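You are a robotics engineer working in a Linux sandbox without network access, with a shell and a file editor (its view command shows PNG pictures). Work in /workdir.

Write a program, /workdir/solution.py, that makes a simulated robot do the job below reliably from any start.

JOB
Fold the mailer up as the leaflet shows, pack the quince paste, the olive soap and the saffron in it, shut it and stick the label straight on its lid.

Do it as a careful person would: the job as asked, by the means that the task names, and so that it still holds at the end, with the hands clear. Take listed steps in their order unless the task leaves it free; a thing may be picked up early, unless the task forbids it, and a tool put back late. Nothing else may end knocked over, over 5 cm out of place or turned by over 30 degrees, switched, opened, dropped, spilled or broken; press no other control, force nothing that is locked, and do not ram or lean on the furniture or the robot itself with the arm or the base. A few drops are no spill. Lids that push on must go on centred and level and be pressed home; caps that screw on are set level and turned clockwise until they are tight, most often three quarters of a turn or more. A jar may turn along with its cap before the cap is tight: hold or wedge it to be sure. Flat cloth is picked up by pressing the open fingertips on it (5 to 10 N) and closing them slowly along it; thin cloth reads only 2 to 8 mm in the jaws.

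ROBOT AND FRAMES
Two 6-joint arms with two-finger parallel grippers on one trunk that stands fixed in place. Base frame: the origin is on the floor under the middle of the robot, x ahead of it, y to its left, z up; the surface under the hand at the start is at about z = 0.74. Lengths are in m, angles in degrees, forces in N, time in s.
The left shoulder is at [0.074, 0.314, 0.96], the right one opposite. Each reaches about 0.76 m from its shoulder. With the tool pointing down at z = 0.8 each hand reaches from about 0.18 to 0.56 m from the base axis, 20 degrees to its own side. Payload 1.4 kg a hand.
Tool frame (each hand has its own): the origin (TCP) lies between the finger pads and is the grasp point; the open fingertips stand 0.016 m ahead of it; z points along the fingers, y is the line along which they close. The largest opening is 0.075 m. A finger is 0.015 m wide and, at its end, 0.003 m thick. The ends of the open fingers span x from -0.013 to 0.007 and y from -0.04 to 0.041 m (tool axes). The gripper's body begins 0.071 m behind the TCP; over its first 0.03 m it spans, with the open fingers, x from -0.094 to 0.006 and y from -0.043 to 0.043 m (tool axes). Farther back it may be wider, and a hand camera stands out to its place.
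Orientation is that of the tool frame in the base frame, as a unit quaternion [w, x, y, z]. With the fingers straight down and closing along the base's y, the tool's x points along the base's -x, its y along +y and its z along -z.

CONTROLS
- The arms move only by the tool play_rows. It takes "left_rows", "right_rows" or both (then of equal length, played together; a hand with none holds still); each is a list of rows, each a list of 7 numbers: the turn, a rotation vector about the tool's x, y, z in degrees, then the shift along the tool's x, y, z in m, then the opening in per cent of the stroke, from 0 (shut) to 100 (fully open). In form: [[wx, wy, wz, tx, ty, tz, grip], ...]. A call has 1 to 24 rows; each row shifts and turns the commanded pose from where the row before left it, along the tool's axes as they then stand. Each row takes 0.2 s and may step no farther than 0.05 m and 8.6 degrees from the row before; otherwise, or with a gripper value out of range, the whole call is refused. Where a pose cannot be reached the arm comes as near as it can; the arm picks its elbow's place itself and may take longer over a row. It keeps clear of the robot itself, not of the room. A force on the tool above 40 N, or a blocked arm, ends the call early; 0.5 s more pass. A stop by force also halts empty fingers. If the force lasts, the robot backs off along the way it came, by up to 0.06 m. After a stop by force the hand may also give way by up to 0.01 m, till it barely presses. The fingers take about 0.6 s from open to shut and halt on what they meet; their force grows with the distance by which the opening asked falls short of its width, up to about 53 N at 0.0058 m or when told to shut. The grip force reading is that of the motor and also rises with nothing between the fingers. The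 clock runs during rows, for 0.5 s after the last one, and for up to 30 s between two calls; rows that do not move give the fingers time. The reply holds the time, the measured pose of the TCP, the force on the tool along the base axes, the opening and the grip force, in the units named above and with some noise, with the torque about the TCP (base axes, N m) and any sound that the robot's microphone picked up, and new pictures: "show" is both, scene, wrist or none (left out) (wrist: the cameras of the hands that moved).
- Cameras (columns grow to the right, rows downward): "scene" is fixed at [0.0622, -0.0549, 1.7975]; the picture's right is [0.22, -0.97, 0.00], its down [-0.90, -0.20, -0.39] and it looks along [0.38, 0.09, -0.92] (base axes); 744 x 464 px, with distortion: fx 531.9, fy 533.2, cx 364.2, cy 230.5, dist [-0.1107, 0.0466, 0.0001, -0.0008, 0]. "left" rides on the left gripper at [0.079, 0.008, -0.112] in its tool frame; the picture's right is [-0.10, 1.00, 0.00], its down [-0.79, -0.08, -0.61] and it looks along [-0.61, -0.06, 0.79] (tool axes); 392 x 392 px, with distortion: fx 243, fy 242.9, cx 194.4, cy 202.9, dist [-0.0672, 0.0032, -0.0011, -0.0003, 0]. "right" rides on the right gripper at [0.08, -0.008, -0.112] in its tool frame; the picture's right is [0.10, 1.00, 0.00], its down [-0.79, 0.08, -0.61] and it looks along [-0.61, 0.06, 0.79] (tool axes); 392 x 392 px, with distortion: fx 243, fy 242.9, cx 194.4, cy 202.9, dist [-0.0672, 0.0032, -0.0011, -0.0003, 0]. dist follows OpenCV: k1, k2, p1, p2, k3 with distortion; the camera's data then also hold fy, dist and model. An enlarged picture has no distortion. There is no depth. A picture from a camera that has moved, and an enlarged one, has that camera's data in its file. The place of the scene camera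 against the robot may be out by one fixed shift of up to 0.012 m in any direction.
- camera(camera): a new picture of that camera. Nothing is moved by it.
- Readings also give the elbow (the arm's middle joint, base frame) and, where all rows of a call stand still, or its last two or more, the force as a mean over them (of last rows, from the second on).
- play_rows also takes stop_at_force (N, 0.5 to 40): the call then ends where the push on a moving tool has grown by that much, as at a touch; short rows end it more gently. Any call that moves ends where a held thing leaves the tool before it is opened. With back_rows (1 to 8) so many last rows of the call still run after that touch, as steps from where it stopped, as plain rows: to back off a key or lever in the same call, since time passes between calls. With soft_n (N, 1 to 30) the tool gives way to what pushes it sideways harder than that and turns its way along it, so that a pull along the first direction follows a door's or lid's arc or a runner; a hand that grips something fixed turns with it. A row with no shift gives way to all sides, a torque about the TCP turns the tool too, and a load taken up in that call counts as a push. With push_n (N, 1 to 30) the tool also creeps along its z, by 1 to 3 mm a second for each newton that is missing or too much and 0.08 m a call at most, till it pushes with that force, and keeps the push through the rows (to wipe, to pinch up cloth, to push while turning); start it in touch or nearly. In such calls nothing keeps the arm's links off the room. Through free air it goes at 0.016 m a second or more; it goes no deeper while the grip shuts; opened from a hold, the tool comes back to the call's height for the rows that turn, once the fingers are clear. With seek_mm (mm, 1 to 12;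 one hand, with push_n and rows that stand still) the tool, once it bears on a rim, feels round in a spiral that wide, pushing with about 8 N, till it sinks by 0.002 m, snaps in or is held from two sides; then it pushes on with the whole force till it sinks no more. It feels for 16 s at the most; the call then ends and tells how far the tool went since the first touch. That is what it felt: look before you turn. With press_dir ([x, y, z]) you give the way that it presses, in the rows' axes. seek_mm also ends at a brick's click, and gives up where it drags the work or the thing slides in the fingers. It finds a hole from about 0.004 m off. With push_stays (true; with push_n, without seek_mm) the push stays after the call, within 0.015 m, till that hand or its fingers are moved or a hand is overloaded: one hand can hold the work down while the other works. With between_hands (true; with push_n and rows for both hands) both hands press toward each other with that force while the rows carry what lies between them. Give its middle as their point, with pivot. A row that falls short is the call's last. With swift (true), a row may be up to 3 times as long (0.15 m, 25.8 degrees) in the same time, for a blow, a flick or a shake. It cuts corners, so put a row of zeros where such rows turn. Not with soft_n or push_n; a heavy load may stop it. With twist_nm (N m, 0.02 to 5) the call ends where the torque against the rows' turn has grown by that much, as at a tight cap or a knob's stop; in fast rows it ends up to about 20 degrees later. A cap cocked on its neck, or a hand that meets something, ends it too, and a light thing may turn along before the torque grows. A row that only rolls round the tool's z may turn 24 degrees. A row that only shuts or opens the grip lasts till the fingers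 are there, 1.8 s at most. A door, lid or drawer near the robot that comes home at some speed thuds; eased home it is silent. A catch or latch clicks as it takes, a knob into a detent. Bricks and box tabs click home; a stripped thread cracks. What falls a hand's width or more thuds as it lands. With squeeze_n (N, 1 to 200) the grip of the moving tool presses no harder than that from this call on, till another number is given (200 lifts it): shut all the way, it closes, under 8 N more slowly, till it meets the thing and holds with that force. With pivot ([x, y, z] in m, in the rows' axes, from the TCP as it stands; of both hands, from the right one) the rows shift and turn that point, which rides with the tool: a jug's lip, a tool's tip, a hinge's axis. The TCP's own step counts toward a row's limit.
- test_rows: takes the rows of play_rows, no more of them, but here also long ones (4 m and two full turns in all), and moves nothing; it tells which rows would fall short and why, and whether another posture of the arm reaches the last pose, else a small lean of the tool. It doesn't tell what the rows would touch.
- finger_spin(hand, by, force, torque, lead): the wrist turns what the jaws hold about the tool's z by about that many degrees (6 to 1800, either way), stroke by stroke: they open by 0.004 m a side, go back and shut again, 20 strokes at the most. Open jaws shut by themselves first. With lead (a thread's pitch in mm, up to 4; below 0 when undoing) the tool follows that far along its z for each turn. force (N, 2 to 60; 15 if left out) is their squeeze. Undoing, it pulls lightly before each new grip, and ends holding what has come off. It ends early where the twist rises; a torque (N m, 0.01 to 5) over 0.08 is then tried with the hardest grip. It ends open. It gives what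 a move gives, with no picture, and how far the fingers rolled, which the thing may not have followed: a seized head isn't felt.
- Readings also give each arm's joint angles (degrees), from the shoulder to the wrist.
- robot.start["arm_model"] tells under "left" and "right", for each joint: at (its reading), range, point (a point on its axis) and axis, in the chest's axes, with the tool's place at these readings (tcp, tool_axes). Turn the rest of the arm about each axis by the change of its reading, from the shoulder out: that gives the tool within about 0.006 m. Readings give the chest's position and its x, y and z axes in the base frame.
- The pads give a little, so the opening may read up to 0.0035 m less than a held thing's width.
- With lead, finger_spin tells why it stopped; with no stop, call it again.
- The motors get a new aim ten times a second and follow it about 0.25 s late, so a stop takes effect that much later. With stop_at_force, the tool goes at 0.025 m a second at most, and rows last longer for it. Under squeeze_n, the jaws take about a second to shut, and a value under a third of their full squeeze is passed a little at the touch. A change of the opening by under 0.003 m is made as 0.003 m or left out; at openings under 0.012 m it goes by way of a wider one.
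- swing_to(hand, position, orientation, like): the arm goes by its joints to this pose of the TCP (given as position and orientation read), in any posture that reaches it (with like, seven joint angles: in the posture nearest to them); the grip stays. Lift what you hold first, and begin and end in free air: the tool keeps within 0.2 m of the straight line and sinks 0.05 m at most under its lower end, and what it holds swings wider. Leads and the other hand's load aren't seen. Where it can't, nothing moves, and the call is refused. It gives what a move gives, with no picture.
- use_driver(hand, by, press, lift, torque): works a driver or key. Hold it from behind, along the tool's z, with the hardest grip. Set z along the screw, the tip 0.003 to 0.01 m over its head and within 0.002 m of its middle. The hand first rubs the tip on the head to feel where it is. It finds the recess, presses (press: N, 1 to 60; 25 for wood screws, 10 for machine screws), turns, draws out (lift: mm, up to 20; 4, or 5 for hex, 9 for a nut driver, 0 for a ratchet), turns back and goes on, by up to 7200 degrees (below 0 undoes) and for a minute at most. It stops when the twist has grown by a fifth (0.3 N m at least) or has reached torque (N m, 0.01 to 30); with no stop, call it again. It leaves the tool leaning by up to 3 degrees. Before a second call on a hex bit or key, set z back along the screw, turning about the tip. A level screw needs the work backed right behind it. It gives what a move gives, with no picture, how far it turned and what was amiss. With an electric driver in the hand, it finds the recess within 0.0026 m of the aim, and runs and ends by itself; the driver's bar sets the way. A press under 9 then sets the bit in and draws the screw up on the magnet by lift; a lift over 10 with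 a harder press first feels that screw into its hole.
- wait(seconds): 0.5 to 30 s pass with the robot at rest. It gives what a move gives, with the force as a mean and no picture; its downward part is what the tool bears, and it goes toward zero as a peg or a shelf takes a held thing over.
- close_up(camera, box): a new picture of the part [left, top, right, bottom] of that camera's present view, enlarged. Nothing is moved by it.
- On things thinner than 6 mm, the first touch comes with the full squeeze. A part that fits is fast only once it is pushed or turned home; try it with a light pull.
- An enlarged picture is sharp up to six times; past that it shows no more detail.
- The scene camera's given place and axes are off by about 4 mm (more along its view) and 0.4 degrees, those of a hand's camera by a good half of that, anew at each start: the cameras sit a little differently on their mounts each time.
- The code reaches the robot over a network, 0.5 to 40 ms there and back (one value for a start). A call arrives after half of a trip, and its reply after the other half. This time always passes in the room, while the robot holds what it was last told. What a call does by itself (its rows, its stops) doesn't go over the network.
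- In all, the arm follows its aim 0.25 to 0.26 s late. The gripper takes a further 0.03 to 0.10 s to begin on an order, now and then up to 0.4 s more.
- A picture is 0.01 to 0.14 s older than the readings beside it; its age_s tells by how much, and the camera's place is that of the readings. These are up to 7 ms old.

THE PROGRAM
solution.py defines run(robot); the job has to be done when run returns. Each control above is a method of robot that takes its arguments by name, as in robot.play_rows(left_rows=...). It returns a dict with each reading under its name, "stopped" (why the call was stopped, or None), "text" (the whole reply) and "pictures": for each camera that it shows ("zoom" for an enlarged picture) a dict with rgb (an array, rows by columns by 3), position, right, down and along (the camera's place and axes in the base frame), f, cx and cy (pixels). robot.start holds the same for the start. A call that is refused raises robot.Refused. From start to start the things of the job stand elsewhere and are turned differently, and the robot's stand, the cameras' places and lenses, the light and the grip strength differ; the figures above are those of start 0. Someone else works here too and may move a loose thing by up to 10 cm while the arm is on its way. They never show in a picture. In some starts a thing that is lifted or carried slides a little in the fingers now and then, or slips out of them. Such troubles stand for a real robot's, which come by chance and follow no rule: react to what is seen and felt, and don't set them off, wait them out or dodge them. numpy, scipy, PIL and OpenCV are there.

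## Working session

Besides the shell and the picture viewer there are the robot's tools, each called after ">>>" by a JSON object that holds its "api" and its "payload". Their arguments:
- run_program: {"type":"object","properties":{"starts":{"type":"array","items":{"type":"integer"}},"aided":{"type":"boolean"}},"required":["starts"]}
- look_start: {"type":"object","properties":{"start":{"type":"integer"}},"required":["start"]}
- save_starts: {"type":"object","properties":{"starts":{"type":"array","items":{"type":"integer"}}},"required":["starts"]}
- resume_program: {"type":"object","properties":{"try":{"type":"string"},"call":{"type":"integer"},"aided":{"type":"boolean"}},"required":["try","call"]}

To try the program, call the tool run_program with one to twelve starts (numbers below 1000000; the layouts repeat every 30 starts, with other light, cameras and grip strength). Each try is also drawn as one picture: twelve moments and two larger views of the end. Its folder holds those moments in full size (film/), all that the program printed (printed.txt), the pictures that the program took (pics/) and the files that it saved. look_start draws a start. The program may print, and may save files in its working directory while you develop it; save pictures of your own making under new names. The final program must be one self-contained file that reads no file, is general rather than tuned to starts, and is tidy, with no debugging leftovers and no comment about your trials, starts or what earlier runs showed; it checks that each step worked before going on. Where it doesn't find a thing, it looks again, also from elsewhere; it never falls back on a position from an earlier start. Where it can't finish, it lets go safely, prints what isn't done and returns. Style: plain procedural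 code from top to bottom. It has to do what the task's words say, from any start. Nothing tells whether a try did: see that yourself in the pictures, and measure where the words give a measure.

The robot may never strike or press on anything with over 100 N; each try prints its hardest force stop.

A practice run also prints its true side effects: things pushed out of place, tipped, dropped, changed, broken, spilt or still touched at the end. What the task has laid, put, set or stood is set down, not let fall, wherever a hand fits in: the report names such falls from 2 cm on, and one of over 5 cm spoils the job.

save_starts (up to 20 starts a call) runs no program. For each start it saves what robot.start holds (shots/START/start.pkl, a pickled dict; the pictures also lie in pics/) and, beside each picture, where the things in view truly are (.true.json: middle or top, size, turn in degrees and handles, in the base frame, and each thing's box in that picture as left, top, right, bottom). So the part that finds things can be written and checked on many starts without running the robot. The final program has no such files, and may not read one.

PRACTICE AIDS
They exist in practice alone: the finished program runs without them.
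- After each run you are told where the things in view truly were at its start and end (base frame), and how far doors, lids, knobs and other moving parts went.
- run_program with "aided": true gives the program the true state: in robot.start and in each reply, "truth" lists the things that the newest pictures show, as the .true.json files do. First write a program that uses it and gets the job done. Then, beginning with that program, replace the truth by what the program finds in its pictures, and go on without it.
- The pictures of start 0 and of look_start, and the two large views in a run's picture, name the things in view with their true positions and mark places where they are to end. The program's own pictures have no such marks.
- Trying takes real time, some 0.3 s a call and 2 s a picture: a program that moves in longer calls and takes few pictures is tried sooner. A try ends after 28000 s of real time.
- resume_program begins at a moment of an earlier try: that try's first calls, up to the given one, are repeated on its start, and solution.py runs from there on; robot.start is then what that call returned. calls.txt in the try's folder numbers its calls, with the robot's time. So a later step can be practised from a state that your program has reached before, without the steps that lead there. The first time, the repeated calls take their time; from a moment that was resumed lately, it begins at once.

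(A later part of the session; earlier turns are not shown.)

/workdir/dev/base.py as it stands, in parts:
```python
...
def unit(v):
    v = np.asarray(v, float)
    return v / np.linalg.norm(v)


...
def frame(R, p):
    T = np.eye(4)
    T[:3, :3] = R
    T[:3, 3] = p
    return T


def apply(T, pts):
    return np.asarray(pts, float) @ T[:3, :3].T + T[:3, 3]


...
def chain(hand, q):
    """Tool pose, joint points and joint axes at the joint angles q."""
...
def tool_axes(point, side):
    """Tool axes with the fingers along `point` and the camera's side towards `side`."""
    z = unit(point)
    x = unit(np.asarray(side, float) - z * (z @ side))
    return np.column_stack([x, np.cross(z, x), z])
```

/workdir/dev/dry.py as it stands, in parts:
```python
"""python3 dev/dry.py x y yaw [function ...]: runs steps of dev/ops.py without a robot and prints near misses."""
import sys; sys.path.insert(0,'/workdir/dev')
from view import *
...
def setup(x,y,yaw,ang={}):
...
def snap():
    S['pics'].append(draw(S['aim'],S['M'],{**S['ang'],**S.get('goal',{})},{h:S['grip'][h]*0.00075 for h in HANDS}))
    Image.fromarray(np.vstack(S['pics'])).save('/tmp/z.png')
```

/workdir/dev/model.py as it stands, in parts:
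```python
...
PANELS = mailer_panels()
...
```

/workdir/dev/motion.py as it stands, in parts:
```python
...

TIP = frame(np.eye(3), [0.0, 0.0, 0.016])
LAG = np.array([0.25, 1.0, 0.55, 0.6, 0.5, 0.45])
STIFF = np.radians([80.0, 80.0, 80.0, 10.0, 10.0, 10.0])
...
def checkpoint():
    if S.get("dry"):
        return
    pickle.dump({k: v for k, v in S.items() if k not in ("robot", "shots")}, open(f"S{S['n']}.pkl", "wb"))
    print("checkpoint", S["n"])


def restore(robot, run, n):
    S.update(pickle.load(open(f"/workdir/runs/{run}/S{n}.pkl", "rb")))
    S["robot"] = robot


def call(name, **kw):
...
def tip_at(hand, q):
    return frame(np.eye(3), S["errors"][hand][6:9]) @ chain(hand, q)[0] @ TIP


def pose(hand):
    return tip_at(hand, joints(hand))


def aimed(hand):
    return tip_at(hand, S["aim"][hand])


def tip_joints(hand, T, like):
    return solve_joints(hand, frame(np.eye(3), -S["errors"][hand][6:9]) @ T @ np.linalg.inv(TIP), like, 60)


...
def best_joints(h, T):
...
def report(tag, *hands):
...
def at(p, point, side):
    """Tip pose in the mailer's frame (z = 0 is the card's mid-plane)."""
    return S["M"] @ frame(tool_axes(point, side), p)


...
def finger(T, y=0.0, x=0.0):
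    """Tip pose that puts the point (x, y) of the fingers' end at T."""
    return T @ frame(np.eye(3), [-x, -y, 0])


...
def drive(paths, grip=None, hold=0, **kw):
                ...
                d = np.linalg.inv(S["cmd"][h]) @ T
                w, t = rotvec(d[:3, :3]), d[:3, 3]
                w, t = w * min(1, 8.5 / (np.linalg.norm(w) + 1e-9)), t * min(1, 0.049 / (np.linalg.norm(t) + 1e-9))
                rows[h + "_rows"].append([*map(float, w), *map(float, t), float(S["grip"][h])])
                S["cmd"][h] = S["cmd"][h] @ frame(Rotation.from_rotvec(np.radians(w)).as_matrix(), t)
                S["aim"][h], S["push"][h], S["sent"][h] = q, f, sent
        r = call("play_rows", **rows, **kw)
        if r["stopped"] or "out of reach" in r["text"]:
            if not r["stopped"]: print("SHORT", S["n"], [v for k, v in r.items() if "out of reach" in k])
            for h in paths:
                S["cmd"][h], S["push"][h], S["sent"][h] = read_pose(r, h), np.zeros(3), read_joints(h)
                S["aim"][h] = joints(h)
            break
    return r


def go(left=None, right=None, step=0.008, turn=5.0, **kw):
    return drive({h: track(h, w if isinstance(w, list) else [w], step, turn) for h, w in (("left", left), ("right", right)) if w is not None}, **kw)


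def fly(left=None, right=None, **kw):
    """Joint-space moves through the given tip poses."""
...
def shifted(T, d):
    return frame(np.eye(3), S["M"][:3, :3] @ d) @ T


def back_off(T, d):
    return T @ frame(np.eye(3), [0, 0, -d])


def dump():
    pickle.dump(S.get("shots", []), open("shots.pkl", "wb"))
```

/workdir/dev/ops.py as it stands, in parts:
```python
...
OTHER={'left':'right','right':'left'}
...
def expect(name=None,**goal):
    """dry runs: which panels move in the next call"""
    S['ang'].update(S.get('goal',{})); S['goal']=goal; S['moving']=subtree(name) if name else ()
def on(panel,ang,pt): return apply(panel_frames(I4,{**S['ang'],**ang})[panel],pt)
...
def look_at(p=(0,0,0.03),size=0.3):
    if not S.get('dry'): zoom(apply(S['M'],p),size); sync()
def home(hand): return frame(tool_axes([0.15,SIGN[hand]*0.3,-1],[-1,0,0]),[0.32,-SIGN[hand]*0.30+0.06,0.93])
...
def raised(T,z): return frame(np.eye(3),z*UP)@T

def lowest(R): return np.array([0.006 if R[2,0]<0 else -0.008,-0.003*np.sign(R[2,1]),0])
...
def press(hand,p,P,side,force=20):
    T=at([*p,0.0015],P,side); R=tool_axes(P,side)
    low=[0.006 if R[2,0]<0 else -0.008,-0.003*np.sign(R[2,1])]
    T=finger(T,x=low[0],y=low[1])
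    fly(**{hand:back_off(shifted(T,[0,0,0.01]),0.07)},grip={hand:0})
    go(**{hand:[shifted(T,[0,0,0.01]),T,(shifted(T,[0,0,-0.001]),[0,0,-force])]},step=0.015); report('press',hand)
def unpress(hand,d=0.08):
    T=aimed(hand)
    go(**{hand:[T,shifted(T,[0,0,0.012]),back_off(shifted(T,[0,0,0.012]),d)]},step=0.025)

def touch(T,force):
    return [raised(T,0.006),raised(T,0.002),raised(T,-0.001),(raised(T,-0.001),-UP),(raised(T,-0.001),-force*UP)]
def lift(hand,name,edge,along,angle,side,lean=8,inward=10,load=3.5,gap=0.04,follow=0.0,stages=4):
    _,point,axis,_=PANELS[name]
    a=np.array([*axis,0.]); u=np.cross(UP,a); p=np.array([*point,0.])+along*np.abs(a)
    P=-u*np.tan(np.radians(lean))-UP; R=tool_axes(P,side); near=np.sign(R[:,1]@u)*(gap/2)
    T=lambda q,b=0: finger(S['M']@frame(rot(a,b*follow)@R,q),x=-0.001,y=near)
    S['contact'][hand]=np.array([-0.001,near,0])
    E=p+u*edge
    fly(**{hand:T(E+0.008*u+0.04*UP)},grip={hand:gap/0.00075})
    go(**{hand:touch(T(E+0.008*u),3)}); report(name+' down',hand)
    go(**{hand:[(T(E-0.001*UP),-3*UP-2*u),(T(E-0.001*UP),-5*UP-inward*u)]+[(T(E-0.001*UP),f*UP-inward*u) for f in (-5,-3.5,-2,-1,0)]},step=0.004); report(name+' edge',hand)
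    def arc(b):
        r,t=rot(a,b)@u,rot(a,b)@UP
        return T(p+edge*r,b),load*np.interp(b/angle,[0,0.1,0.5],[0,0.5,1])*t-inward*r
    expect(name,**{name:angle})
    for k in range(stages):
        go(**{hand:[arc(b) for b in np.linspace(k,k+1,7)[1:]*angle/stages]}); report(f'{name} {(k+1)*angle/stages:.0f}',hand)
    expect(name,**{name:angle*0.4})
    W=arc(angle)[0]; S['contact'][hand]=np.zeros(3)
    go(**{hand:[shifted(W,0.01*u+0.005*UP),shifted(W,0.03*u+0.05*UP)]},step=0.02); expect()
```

```bash
cd /workdir; python3 - <<'E'
s=open('dev/ops.py').read()
a=s.index('def lift(')
s=s[:a]+'''def lift(hand,angles,edge,side,lean=7,inward=10,load=3.5,gap=0.04,follow=0.8,stages=3,slant=0.0):
    first,last=list(angles)[0],list(angles)[-1]
    _,point,axis,_=PANELS[first]
    a=np.array([*axis,0.]); u=np.cross(UP,a); E=np.array([*edge,0.]); p=E-u*(u@(E-[*point,0]))
    R=tool_axes(-u*np.tan(np.radians(lean))-UP+slant*np.abs(a),side); near=np.sign(R[:,1]@u)*(gap/2); low=lowest(R)[0] if slant else -0.001
    T=lambda q,b=0: finger(S['M']@frame(rot(a,b*follow)@R,q),x=low,y=near)
    S['contact'][hand]=np.array([low,near,0])
    fly(**{hand:T(E+0.008*u+0.04*UP)},grip={hand:gap/0.00075})
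    go(**{hand:touch(T(E+0.008*u),3)}); report(first+' down',hand)
    go(**{hand:[(T(E-0.001*UP),-3*UP-2*u),(T(E-0.001*UP),-5*UP-inward*u)]+[(T(E-0.001*UP),f*UP-inward*u) for f in (-5,-3.5,-2,-1,0)]},step=0.004); report(first+' edge',hand)
    def arc(k):
        q=on(last,{n:k*v for n,v in angles.items()},E); r=unit(q-p)
        return T(q,k*sum(angles.values())),load*np.interp(k,[0,0.1,0.5],[0,0.5,1])*np.cross(a,r)-inward*r
    for k in range(stages):
        expect(first,**{n:v*(k+1)/stages for n,v in angles.items()})
        go(**{hand:[arc(b) for b in np.linspace(k,k+1,9)[1:]/stages]}); report(f'{first} {k+1}/{stages}',hand)
    expect(first,**{n:v*0.3 for n,v in angles.items()})
    W=arc(1)[0]; S['contact'][hand]=np.zeros(3)
    go(**{hand:[W,shifted(W,0.012*u+0.005*UP),shifted(W,0.03*u+0.05*UP)]},step=0.02); expect()
'''
open('dev/ops.py','w').write(s)
s=open('dev/motion.py').read()
s=s.replace('''frame(np.eye(3), S["errors"][hand][6:9]) @ chain(hand, q)[0] @ TIP''','''frame(np.eye(3), S["errors"][hand][6:9]) @ chain(hand, q)[0] @ TIP''')
open('dev/motion.py','w').write(s)
E
cat > /tmp/d1.py <<'E'
import sys; sys.path.insert(0,'/workdir/dev')
from dry import *
from ops import *
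setup(0.414,0.03,7)
press('left',(-0.04,0.005),[0.15,-0.55,-0.85],[-1,0,0])
lift('right',{'front':42},(-0.04,-0.1183),[-1,0,0]); snap()
unpress('left'); fly(left=home('left'))
press('right',(-0.02,-0.01),[0.25,0.45,-0.85],[-1,0,0],12)
lift('left',{'back':22,'lid':24,'tuck':10},(-0.02,0.2826),[-1,0,0],inward=5,load=1.2,stages=4); snap()
E
python3 /tmp/d1.py
cat > solution.py <<'E'
import sys,time
sys.path.insert(0,'/workdir/dev')
from ops import *
from vision import *
def run(robot):
    restore(robot,'027_start10',51); np.set_printoptions(precision=1,suppress=True)
    try:
        press('left',(-0.04,0.005),[0.15,-0.55,-0.85],[-1,0,0])
        lift('right',{'front':42},(-0.04,-0.1183),[-1,0,0]); look_at(); report('rest')
        unpress('left'); fly(left=home('left'))
        press('right',(-0.02,-0.01),[0.25,0.45,-0.85],[-1,0,0],12); look_at((0,0.2,0),0.4)
        lift('left',{'back':22,'lid':24,'tuck':10},(-0.02,0.2826),[-1,0,0],inward=5,load=1.2,stages=4); look_at((0,0.2,0),0.4); report('rest'); checkpoint()
    finally: dump()
E
```

```text
-- press
-- front down
-- front edge
-- front 1/3
   [8 rows] ARMS.body/fin1:32
-- front 2/3
   [8 rows] ARMS.body/fin1:30 ARMS.wrist/wrist:5
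-- front 3/3
   [6 rows] ARMS.wrist/wrist:5 r:77..81(J3)
-- press
-- back down
-- back edge
-- back 1/4
-- back 2/4
-- back 3/4
   [8 rows]  l:68..83(J3)
-- back 4/4
   [5 rows]  l:82..88(J3)
```

>>> {"api": "resume_program", "payload": {"try": "027_start10", "call": 51, "aided": true}}

```text
start 10: the program crashed; ended at 156 s after 22 calls; force stops 0; side effects: parcel is still touched; picture: runs/031_start10/film.png
truly, at the start (base frame, m): mailer middle [0.517, 0.128, 0.741], turned 13.0 degrees; quince paste middle [0.433, 0.536, 0.749], turned 103.0 degrees; mailer inside top [0.516, 0.132, 0.743], turned 13.0 degrees; olive soap middle [0.586, 0.528, 0.749], turned -175.0 degrees; saffron middle [0.407, -0.254, 0.748], turned -112.0 degrees; label middle [0.505, -0.18, 0.815], turned -90.0 degrees; mailer left inner wall middle [0.325, 0.085, 0.741], turned to 0.0 degrees (shut 90.0, open 0.0); mailer left wall top middle [0.359, 0.092, 0.741], turned to 0.0 degrees (shut 90.0, open 0.0); mailer left lid wing middle [0.376, 0.272, 0.741], turned to 0.0 degrees (shut 90.0, open 0.0); mailer left front ear middle [0.425, 0.02, 0.741], turned to -0.0 degrees (shut 90.0, open 0.0); mailer left back ear middle [0.387, 0.186, 0.741], turned to 0.0 degrees (shut 90.0, open 0.0); mailer left outer wall middle [0.394, 0.1, 0.741], turned to -0.0 degrees (shut 90.0, open 0.0); mailer lid middle [0.479, 0.295, 0.741], turned to -0.0 degrees (shut 90.0, open 0.0); mailer tuck flap middle [0.462, 0.374, 0.741], turned to -0.0 degrees (shut 90.0, open 0.0); mailer back wall middle [0.498, 0.212, 0.741], turned to -0.0 degrees (shut 90.0, open 0.0); mailer front wall middle [0.536, 0.044, 0.741], turned to 0.0 degrees (shut 90.0, open 0.0)
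truly, at the end (base frame, m): mailer middle [0.402, 0.031, 0.741], turned 7.0 degrees; quince paste middle [0.433, 0.536, 0.749], turned 103.0 degrees; mailer inside top [0.402, 0.035, 0.743], turned 7.0 degrees; olive soap middle [0.586, 0.528, 0.749], turned -175.0 degrees; saffron middle [0.407, -0.254, 0.748], turned -112.0 degrees; label middle [0.505, -0.18, 0.815], turned -90.0 degrees; mailer front wall middle [0.412, -0.055, 0.745], turned to 5.6 degrees (shut 90.0, open 0.0); mailer left outer wall middle [0.277, 0.016, 0.742], turned to 0.1 degrees (shut 90.0, open 0.0); mailer back wall middle [0.392, 0.117, 0.742], turned to 0.2 degrees (shut 90.0, open 0.0); mailer left front ear middle [0.299, -0.067, 0.745], turned to 0.0 degrees (shut 90.0, open 0.0); mailer left back ear middle [0.279, 0.102, 0.742], turned to 0.0 degrees (shut 90.0, open 0.0); mailer left wall top middle [0.241, 0.011, 0.742], turned to -0.0 degrees (shut 90.0, open 0.0); mailer lid middle [0.382, 0.201, 0.742], turned to -0.3 degrees (shut 90.0, open 0.0); mailer right outer wall middle [0.527, 0.046, 0.742], turned to 0.0 degrees (shut 90.0, open 0.0); mailer right front ear middle [0.525, -0.04, 0.745], turned to 0.0 degrees (shut 90.0, open 0.0); mailer tuck flap middle [0.372, 0.282, 0.742], turned to 0.9 degrees (shut 90.0, open 0.0)
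truly, parts that move: mailer left inner wall turns from 90 (shut) to 0 (open) degrees: 0 at the start, 0 to 0 on the way, 0 at the end; mailer left wall top turns from 90 (shut) to 0 (open) degrees: 0 at the start, 0 to 0 on the way, -0 at the end; mailer left lid wing turns from 90 (shut) to 0 (open) degrees: 0 at the start, 0 to 0.7 on the way, 0.7 at the end; mailer left front ear turns from 90 (shut) to 0 (open) degrees: -0 at the start, -0 to -0 on the way, 0 at the end; mailer left back ear turns from 90 (shut) to 0 (open) degrees: 0 at the start, 0 to 0 on the way, 0 at the end; mailer left outer wall turns from 90 (shut) to 0 (open) degrees: -0 at the start, -0 to 0.1 on the way, 0.1 at the end; mailer lid turns from 90 (shut) to 0 (open) degrees: -0 at the start, -0.3 to 1.3 on the way, -0.3 at the end; mailer tuck flap turns from 90 (shut) to 0 (open) degrees: -0 at the start, -0 to 0.9 on the way, 0.9 at the end
e[-6, 4, -1] F[0, 2, 26] |M [402, 32, 741] 7 t0 
55 front down |r p[-43, -107, 2] e[-2, -1, 1] F[0, -1, 7] |M [402, 32, 741] 7 t0 
56 front edge |r p[-41, -98, 4] e[0, 1, 3] F[1, -11, -2] |M [402, 32, 741] 7 t0 
57 front 1/3 |r p[-42, -97, 13] e[-1, -1, -2] F[-4, -12, -1] |M [402, 32, 741] 7 t0 front:12
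58 front 2/3 |r p[-42, -94, 21] e[-1, -2, -4] F[-5, -13, 0] |M [402, 32, 741] 7 t0 front:22
59 front 3/3 |r p[-24, -50, 19] e[17, 34, -15] F[-4, -10, 0] |M [402, 32, 741] 7 t0 front:6
61 rest |M [402, 32, 741] 7 t0 front:6
SHORT 62 ['row 4 (row 4: the arm would meet the other arm; short by 0.004 m and 0.0 degrees)']
65 press |r p[-15, -8, 7] e[-1, 0, 4] F[0, -1, 16] |M [402, 31, 741] 7 t0 front:6
68 back down |l p[-19, 267, 6] e[2, -4, 5] F[1, 1, 1] |M [402, 31, 741] 7 t0 front:6
69 back edge |l p[-19, 263, 11] e[2, 1, 10] F[0, 6, -3] |M [402, 31, 741] 7 t0 front:6
70 back 1/4 |l p[-11, 235, 52] e[10, -24, 12] F[0, 1, -1] |M [402, 31, 741] 7 t0 front:6
71 back 2/4 |l p[-11, 216, 82] e[10, -31, 6] F[1, 1, -1] |M [402, 31, 741] 7 t0 front:6
72 back 3/4 |l p[-13, 197, 108] e[8, -32, 0] F[-5, 3, -2] |M [402, 31, 741] 7 t0 front:6
73 back 4/4 |l p[-15, 173, 131] e[6, -31, -5] F[-3, 4, 0] |M [402, 31, 741] 7 t0 front:6
Traceback (most recent call last):
  File "solution.py", line 12, in run
    lift('left',{'back':22,'lid':24,'tuck':10},(-0.02,0.2826),[-1,0,0],inward=5,load=1.2,stages=4); look_at((0,0.2,0),0.4); report('rest'); checkpoint()
    ~~~~^^^^^^^^^^^^^^^^^^^^^^^^^^^^^^^^^^^^^^^^^^^^^^^^^^^^^^^^^^^^^^^^^^^^^^^^^^^^^^^^^^^^^^^^^^
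  File "/workdir/dev/ops.py", line 65, in lift
    go(**{hand:[W,shifted(W,0.012*u+0.005*UP),shifted(W,0.03*u+0.05*UP)]},step=0.02); expect()
    ~~^^^^^^^^^^^^^^^^^^^^^^^^^^^^^^^^^^^^^^^^^^^^^^^^^^^^^^^^^^^^^^^^^^^^^^^^^^^^^^
  File "/workdir/dev/motion.py", line 232, in go
    return drive({h: track(h, w if isinstance(w, list) else [w], step, turn) for h, w in (("left", left), ("right", right)) if w is not None}, **kw)
                     ~~~~~^^^^^^^^^^^^^^^^^^^^^^^^^^^^^^^^^^^^^^^^^^^^^^^^^^
  File "/workdir/dev/motion.py", line 191, in track
    raise ValueError(("UNREACHABLE", hand, round(miss, 4), q.round()))
ValueError: ('UNREACHABLE', 'left', np.float64(0.0018), array([ 22.,  35.,  77.,  88., 122.,  35.]))
```

```bash
cd /workdir
python3 - <<'E'
s=open('dev/ops.py').read()
a=s.index('def lift(')
s=s[:a]+'''def fingertip(hand): return apply(np.linalg.inv(S['M'])@pose(hand),S['contact'][hand])
def lift(hand,angles,edge,side,lean=14,inward=14,load=4,gap=0.03,slant=0.0):
    first,last=list(angles)[0],list(angles)[-1]; other=OTHER[hand]
    _,point,axis,_=PANELS[first]
    a=np.array([*axis,0.]); u=np.cross(UP,a); E=np.array([*edge,0.]); p=E-u*(u@(E-[*point,0]))
    R=tool_axes(-u*np.tan(np.radians(lean))-UP+slant*np.abs(a),side); near=np.sign(R[:,1]@u)*(gap/2); low=lowest(R)[0] if slant else -0.001
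    T=lambda q: finger(S['M']@frame(R,q),x=low,y=near)
    S['contact'][hand]=np.array([low,near,0])
    H,F=aimed(other),S['M'][:3,:3].T@S['push'][other]
    fly(**{hand:T(E+0.008*u+0.04*UP)},grip={hand:gap/0.00075})
    for attempt in range(3):
        go(**{hand:touch(T(E+0.008*u),3)})
        go(**{hand:[(T(E),-3*UP-2*u),(T(E),-5*UP-inward/2*u),(T(E),-5*UP-inward*u)]+[(T(E),f*UP-inward*u) for f in (-5,-3.5,-2,-1,0)],other:[(H,F),(H,F),(H,F+0.2*inward*u),(H,F+0.4*inward*u)]},step=0.004); report(first+' edge',hand)
        def arc(k):
            q=on(last,{n:k*v for n,v in angles.items()},E); r=unit(q-p)
            return T(q),load*np.interp(k,[0,0.1,0.5],[0,0.5,1])*np.cross(a,r)-inward*(1 if attempt==0 else np.interp(k,[0.3,1],[0.8,0.4]))*r
        expect(first,**angles)
        go(**{hand:[arc(b) for b in np.linspace(0,1,21)[1:]]},hold=4); report(first+' up',hand)
        W=arc(1)[0]; held=S.get('dry') or u@(fingertip(hand)-on(last,angles,E))>-0.012
        expect(first,**{n:v*0.35 for n,v in angles.items()})
        go(**{hand:[W,shifted(W,0.012*u+0.004*UP),T(E+0.012*u+0.04*UP)],other:[(H,F)]},step=0.02); expect()
        if held: break
    S['contact'][hand]=np.zeros(3)
    return held

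def back_wall(top=150):
    X=0.02; P=unit([0.4,-0.62,-0.68]); a=np.array([1.,0,0]); C=np.array([X,0.054,0])
    def polar(rho,phi,F,inward=0):
        r=rot(a,phi)@[0,1,0]; t=np.cross(a,r)
        return at(C+rho*r,P,[-1,0,0]),F*t-inward*r
    fly(left=shifted(polar(0.24,1.2,0)[0],[0,0,0.04]),grip={'left':0})
    go(left=[polar(0.238,1.2,0)[0],polar(0.22,1.3,0)[0]],step=0.006); report('under tuck','left')
    for keys,ang in ((((0.218,4,0.5,0.5),(0.216,12,1.2,1),(0.21,25,1.3,1),(0.2,40,1.3,1)),dict(back=28,lid=25,tuck=20)),
                     (((0.185,55,1.5,1),(0.15,70,1.7,1),(0.11,80,2.2,1.2)),dict(back=72,lid=20)),
                     (((0.075,84,3,1.5),(0.056,88,4,1.5),(0.055,105,4,1)),dict(back=108,lid=8))):
        expect('back',**ang); go(left=[polar(*k) for k in keys],step=0.01); report('back','left','right')
    expect('back',back=135); go(left=[polar(0.055,b,4.5,1) for b in (115,125,132)],step=0.006); report('back','left','right')
    expect('back',back=149); H=aimed('right')
    go(left=[polar(0.055,138,8,1),polar(0.055,top-5,14,1)],right=(H,[0,0,-6]),step=0.004,hold=3); report('back','left','right')
    look_at(); call('wait',seconds=2); report('held','left')
    expect('back',back=87); go(left=[polar(0.055,b,f) for b,f in ((140,4),(125,2),(110,1),(95,0),(80,0),(70,0))],step=0.012); expect()
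    go(left=back_off(aimed('left'),0.08),step=0.03)
'''
open('dev/ops.py','w').write(s)
s=open('dev/motion.py').read()
s=s.replace('''            if not r["stopped"]: print("SHORT", S["n"], [v for k, v in r.items() if "out of reach" in k])
''','''            if not r["stopped"]: print("SHORT", S["n"], [v for k, v in r.items() if "out of reach" in k])
            if S.get("strict", True): raise ValueError("stopped")
''')
s=s.replace('TIP = frame(np.eye(3), [0.0, 0.0, 0.016])','TIP = frame(np.eye(3), [0.0, 0.0, 0.016])\nSINK = np.array([0.0, 0.0, -0.0015])')
s=s.replace('''    return frame(np.eye(3), S["errors"][hand][6:9]) @ chain(hand, q)[0] @ TIP''','''    return frame(np.eye(3), S["errors"][hand][6:9] + SINK) @ chain(hand, q)[0] @ TIP''')
s=s.replace('frame(np.eye(3), -S["errors"][hand][6:9]) @ T','frame(np.eye(3), -S["errors"][hand][6:9] - SINK) @ T')
open('dev/motion.py','w').write(s)
s=open('dev/ops.py').read()
s=s.replace("return [raised(T,0.006),raised(T,0.002),raised(T,-0.001),(raised(T,-0.001),-UP),(raised(T,-0.001),-force*UP)]","return [raised(T,0.005),raised(T,0.001),raised(T,-0.002),(raised(T,-0.002),-UP),(raised(T,-0.002),-force*UP)]")
s=s.replace("go(**{hand:[(T(E),-3*UP-2*u),(T(E),-5*UP-inward/2*u),(T(E),-5*UP-inward*u)]+[(T(E),f*UP-inward*u)","B=T(E-0.0015*UP); go(**{hand:[(B,-3*UP-2*u),(B,-5*UP-inward/2*u),(B,-5*UP-inward*u)]+[(B,f*UP-inward*u)").replace("return T(q),load*np.interp","return T(q-0.0015*UP),load*np.interp")
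open('dev/ops.py','w').write(s)
E
cat > /tmp/d1.py <<'E'
import sys; sys.path.insert(0,'/workdir/dev')
from dry import *
from ops import *
setup(*map(float,sys.argv[1:4]))
S['aim']['left']=best_joints('left',home('left'))[0]
press('right',(-0.03,0.165),[0.35,0.6,-0.8],[-1,0,0],20)
lift('left',{'tuck':44},(-0.03,0.2826),[-1,0,0],load=3.5); snap()
unpress('right')
press('right',(-0.04,-0.025),[0.45,0.7,-0.55],[-1,0,0],14)
back_wall(); snap()
E
python3 /tmp/d1.py 0.414 0.03 7;  python3 /tmp/d1.py 0.41 0.09 0
```

```text
-- press
-- tuck edge
-- tuck up
-- press
   [11 rows] l.tip-1/tuck:-3
-- under tuck
-- back
   [17 rows] l.tip-1/lid:-3
-- back
-- back
   [6 rows] r.body/tuck:-7 r.motor/tuck:-6 r.wrist/tuck:1
-- back
   [7 rows] r.fin1/lid:-12 r.fin1/tuck:-6 r.body/lid:-16 r.body/tuck:-16 r.body/wingL:-7 r.motor/tuck:-17
-- back
-- held
-- press
-- tuck edge
-- tuck up
   [6 rows] r.cam/plate:16
-- press
   [11 rows] l.tip-1/tuck:-3
-- under tuck
-- back
   [17 rows] l.tip-1/lid:-3
-- back
-- back
   [6 rows] r.body/tuck:-7 r.motor/tuck:-6
-- back
   [7 rows] r.fin1/lid:-12 r.fin1/tuck:-6 r.body/lid:-16 r.body/tuck:-16 r.body/wingL:-7 r.motor/tuck:-17
-- back
-- held
```

```bash
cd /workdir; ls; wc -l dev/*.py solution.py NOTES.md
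```

```text
NOTES.md
dev
pics
runs
shots
solution.py
start0
  109 dev/base.py
   26 dev/dry.py
   56 dev/model.py
  262 dev/motion.py
   88 dev/ops.py
   99 dev/ops_old.py
   20 dev/tools.py
   96 dev/view.py
  249 dev/vision.py
   13 solution.py
   25 NOTES.md
 1043 total
```

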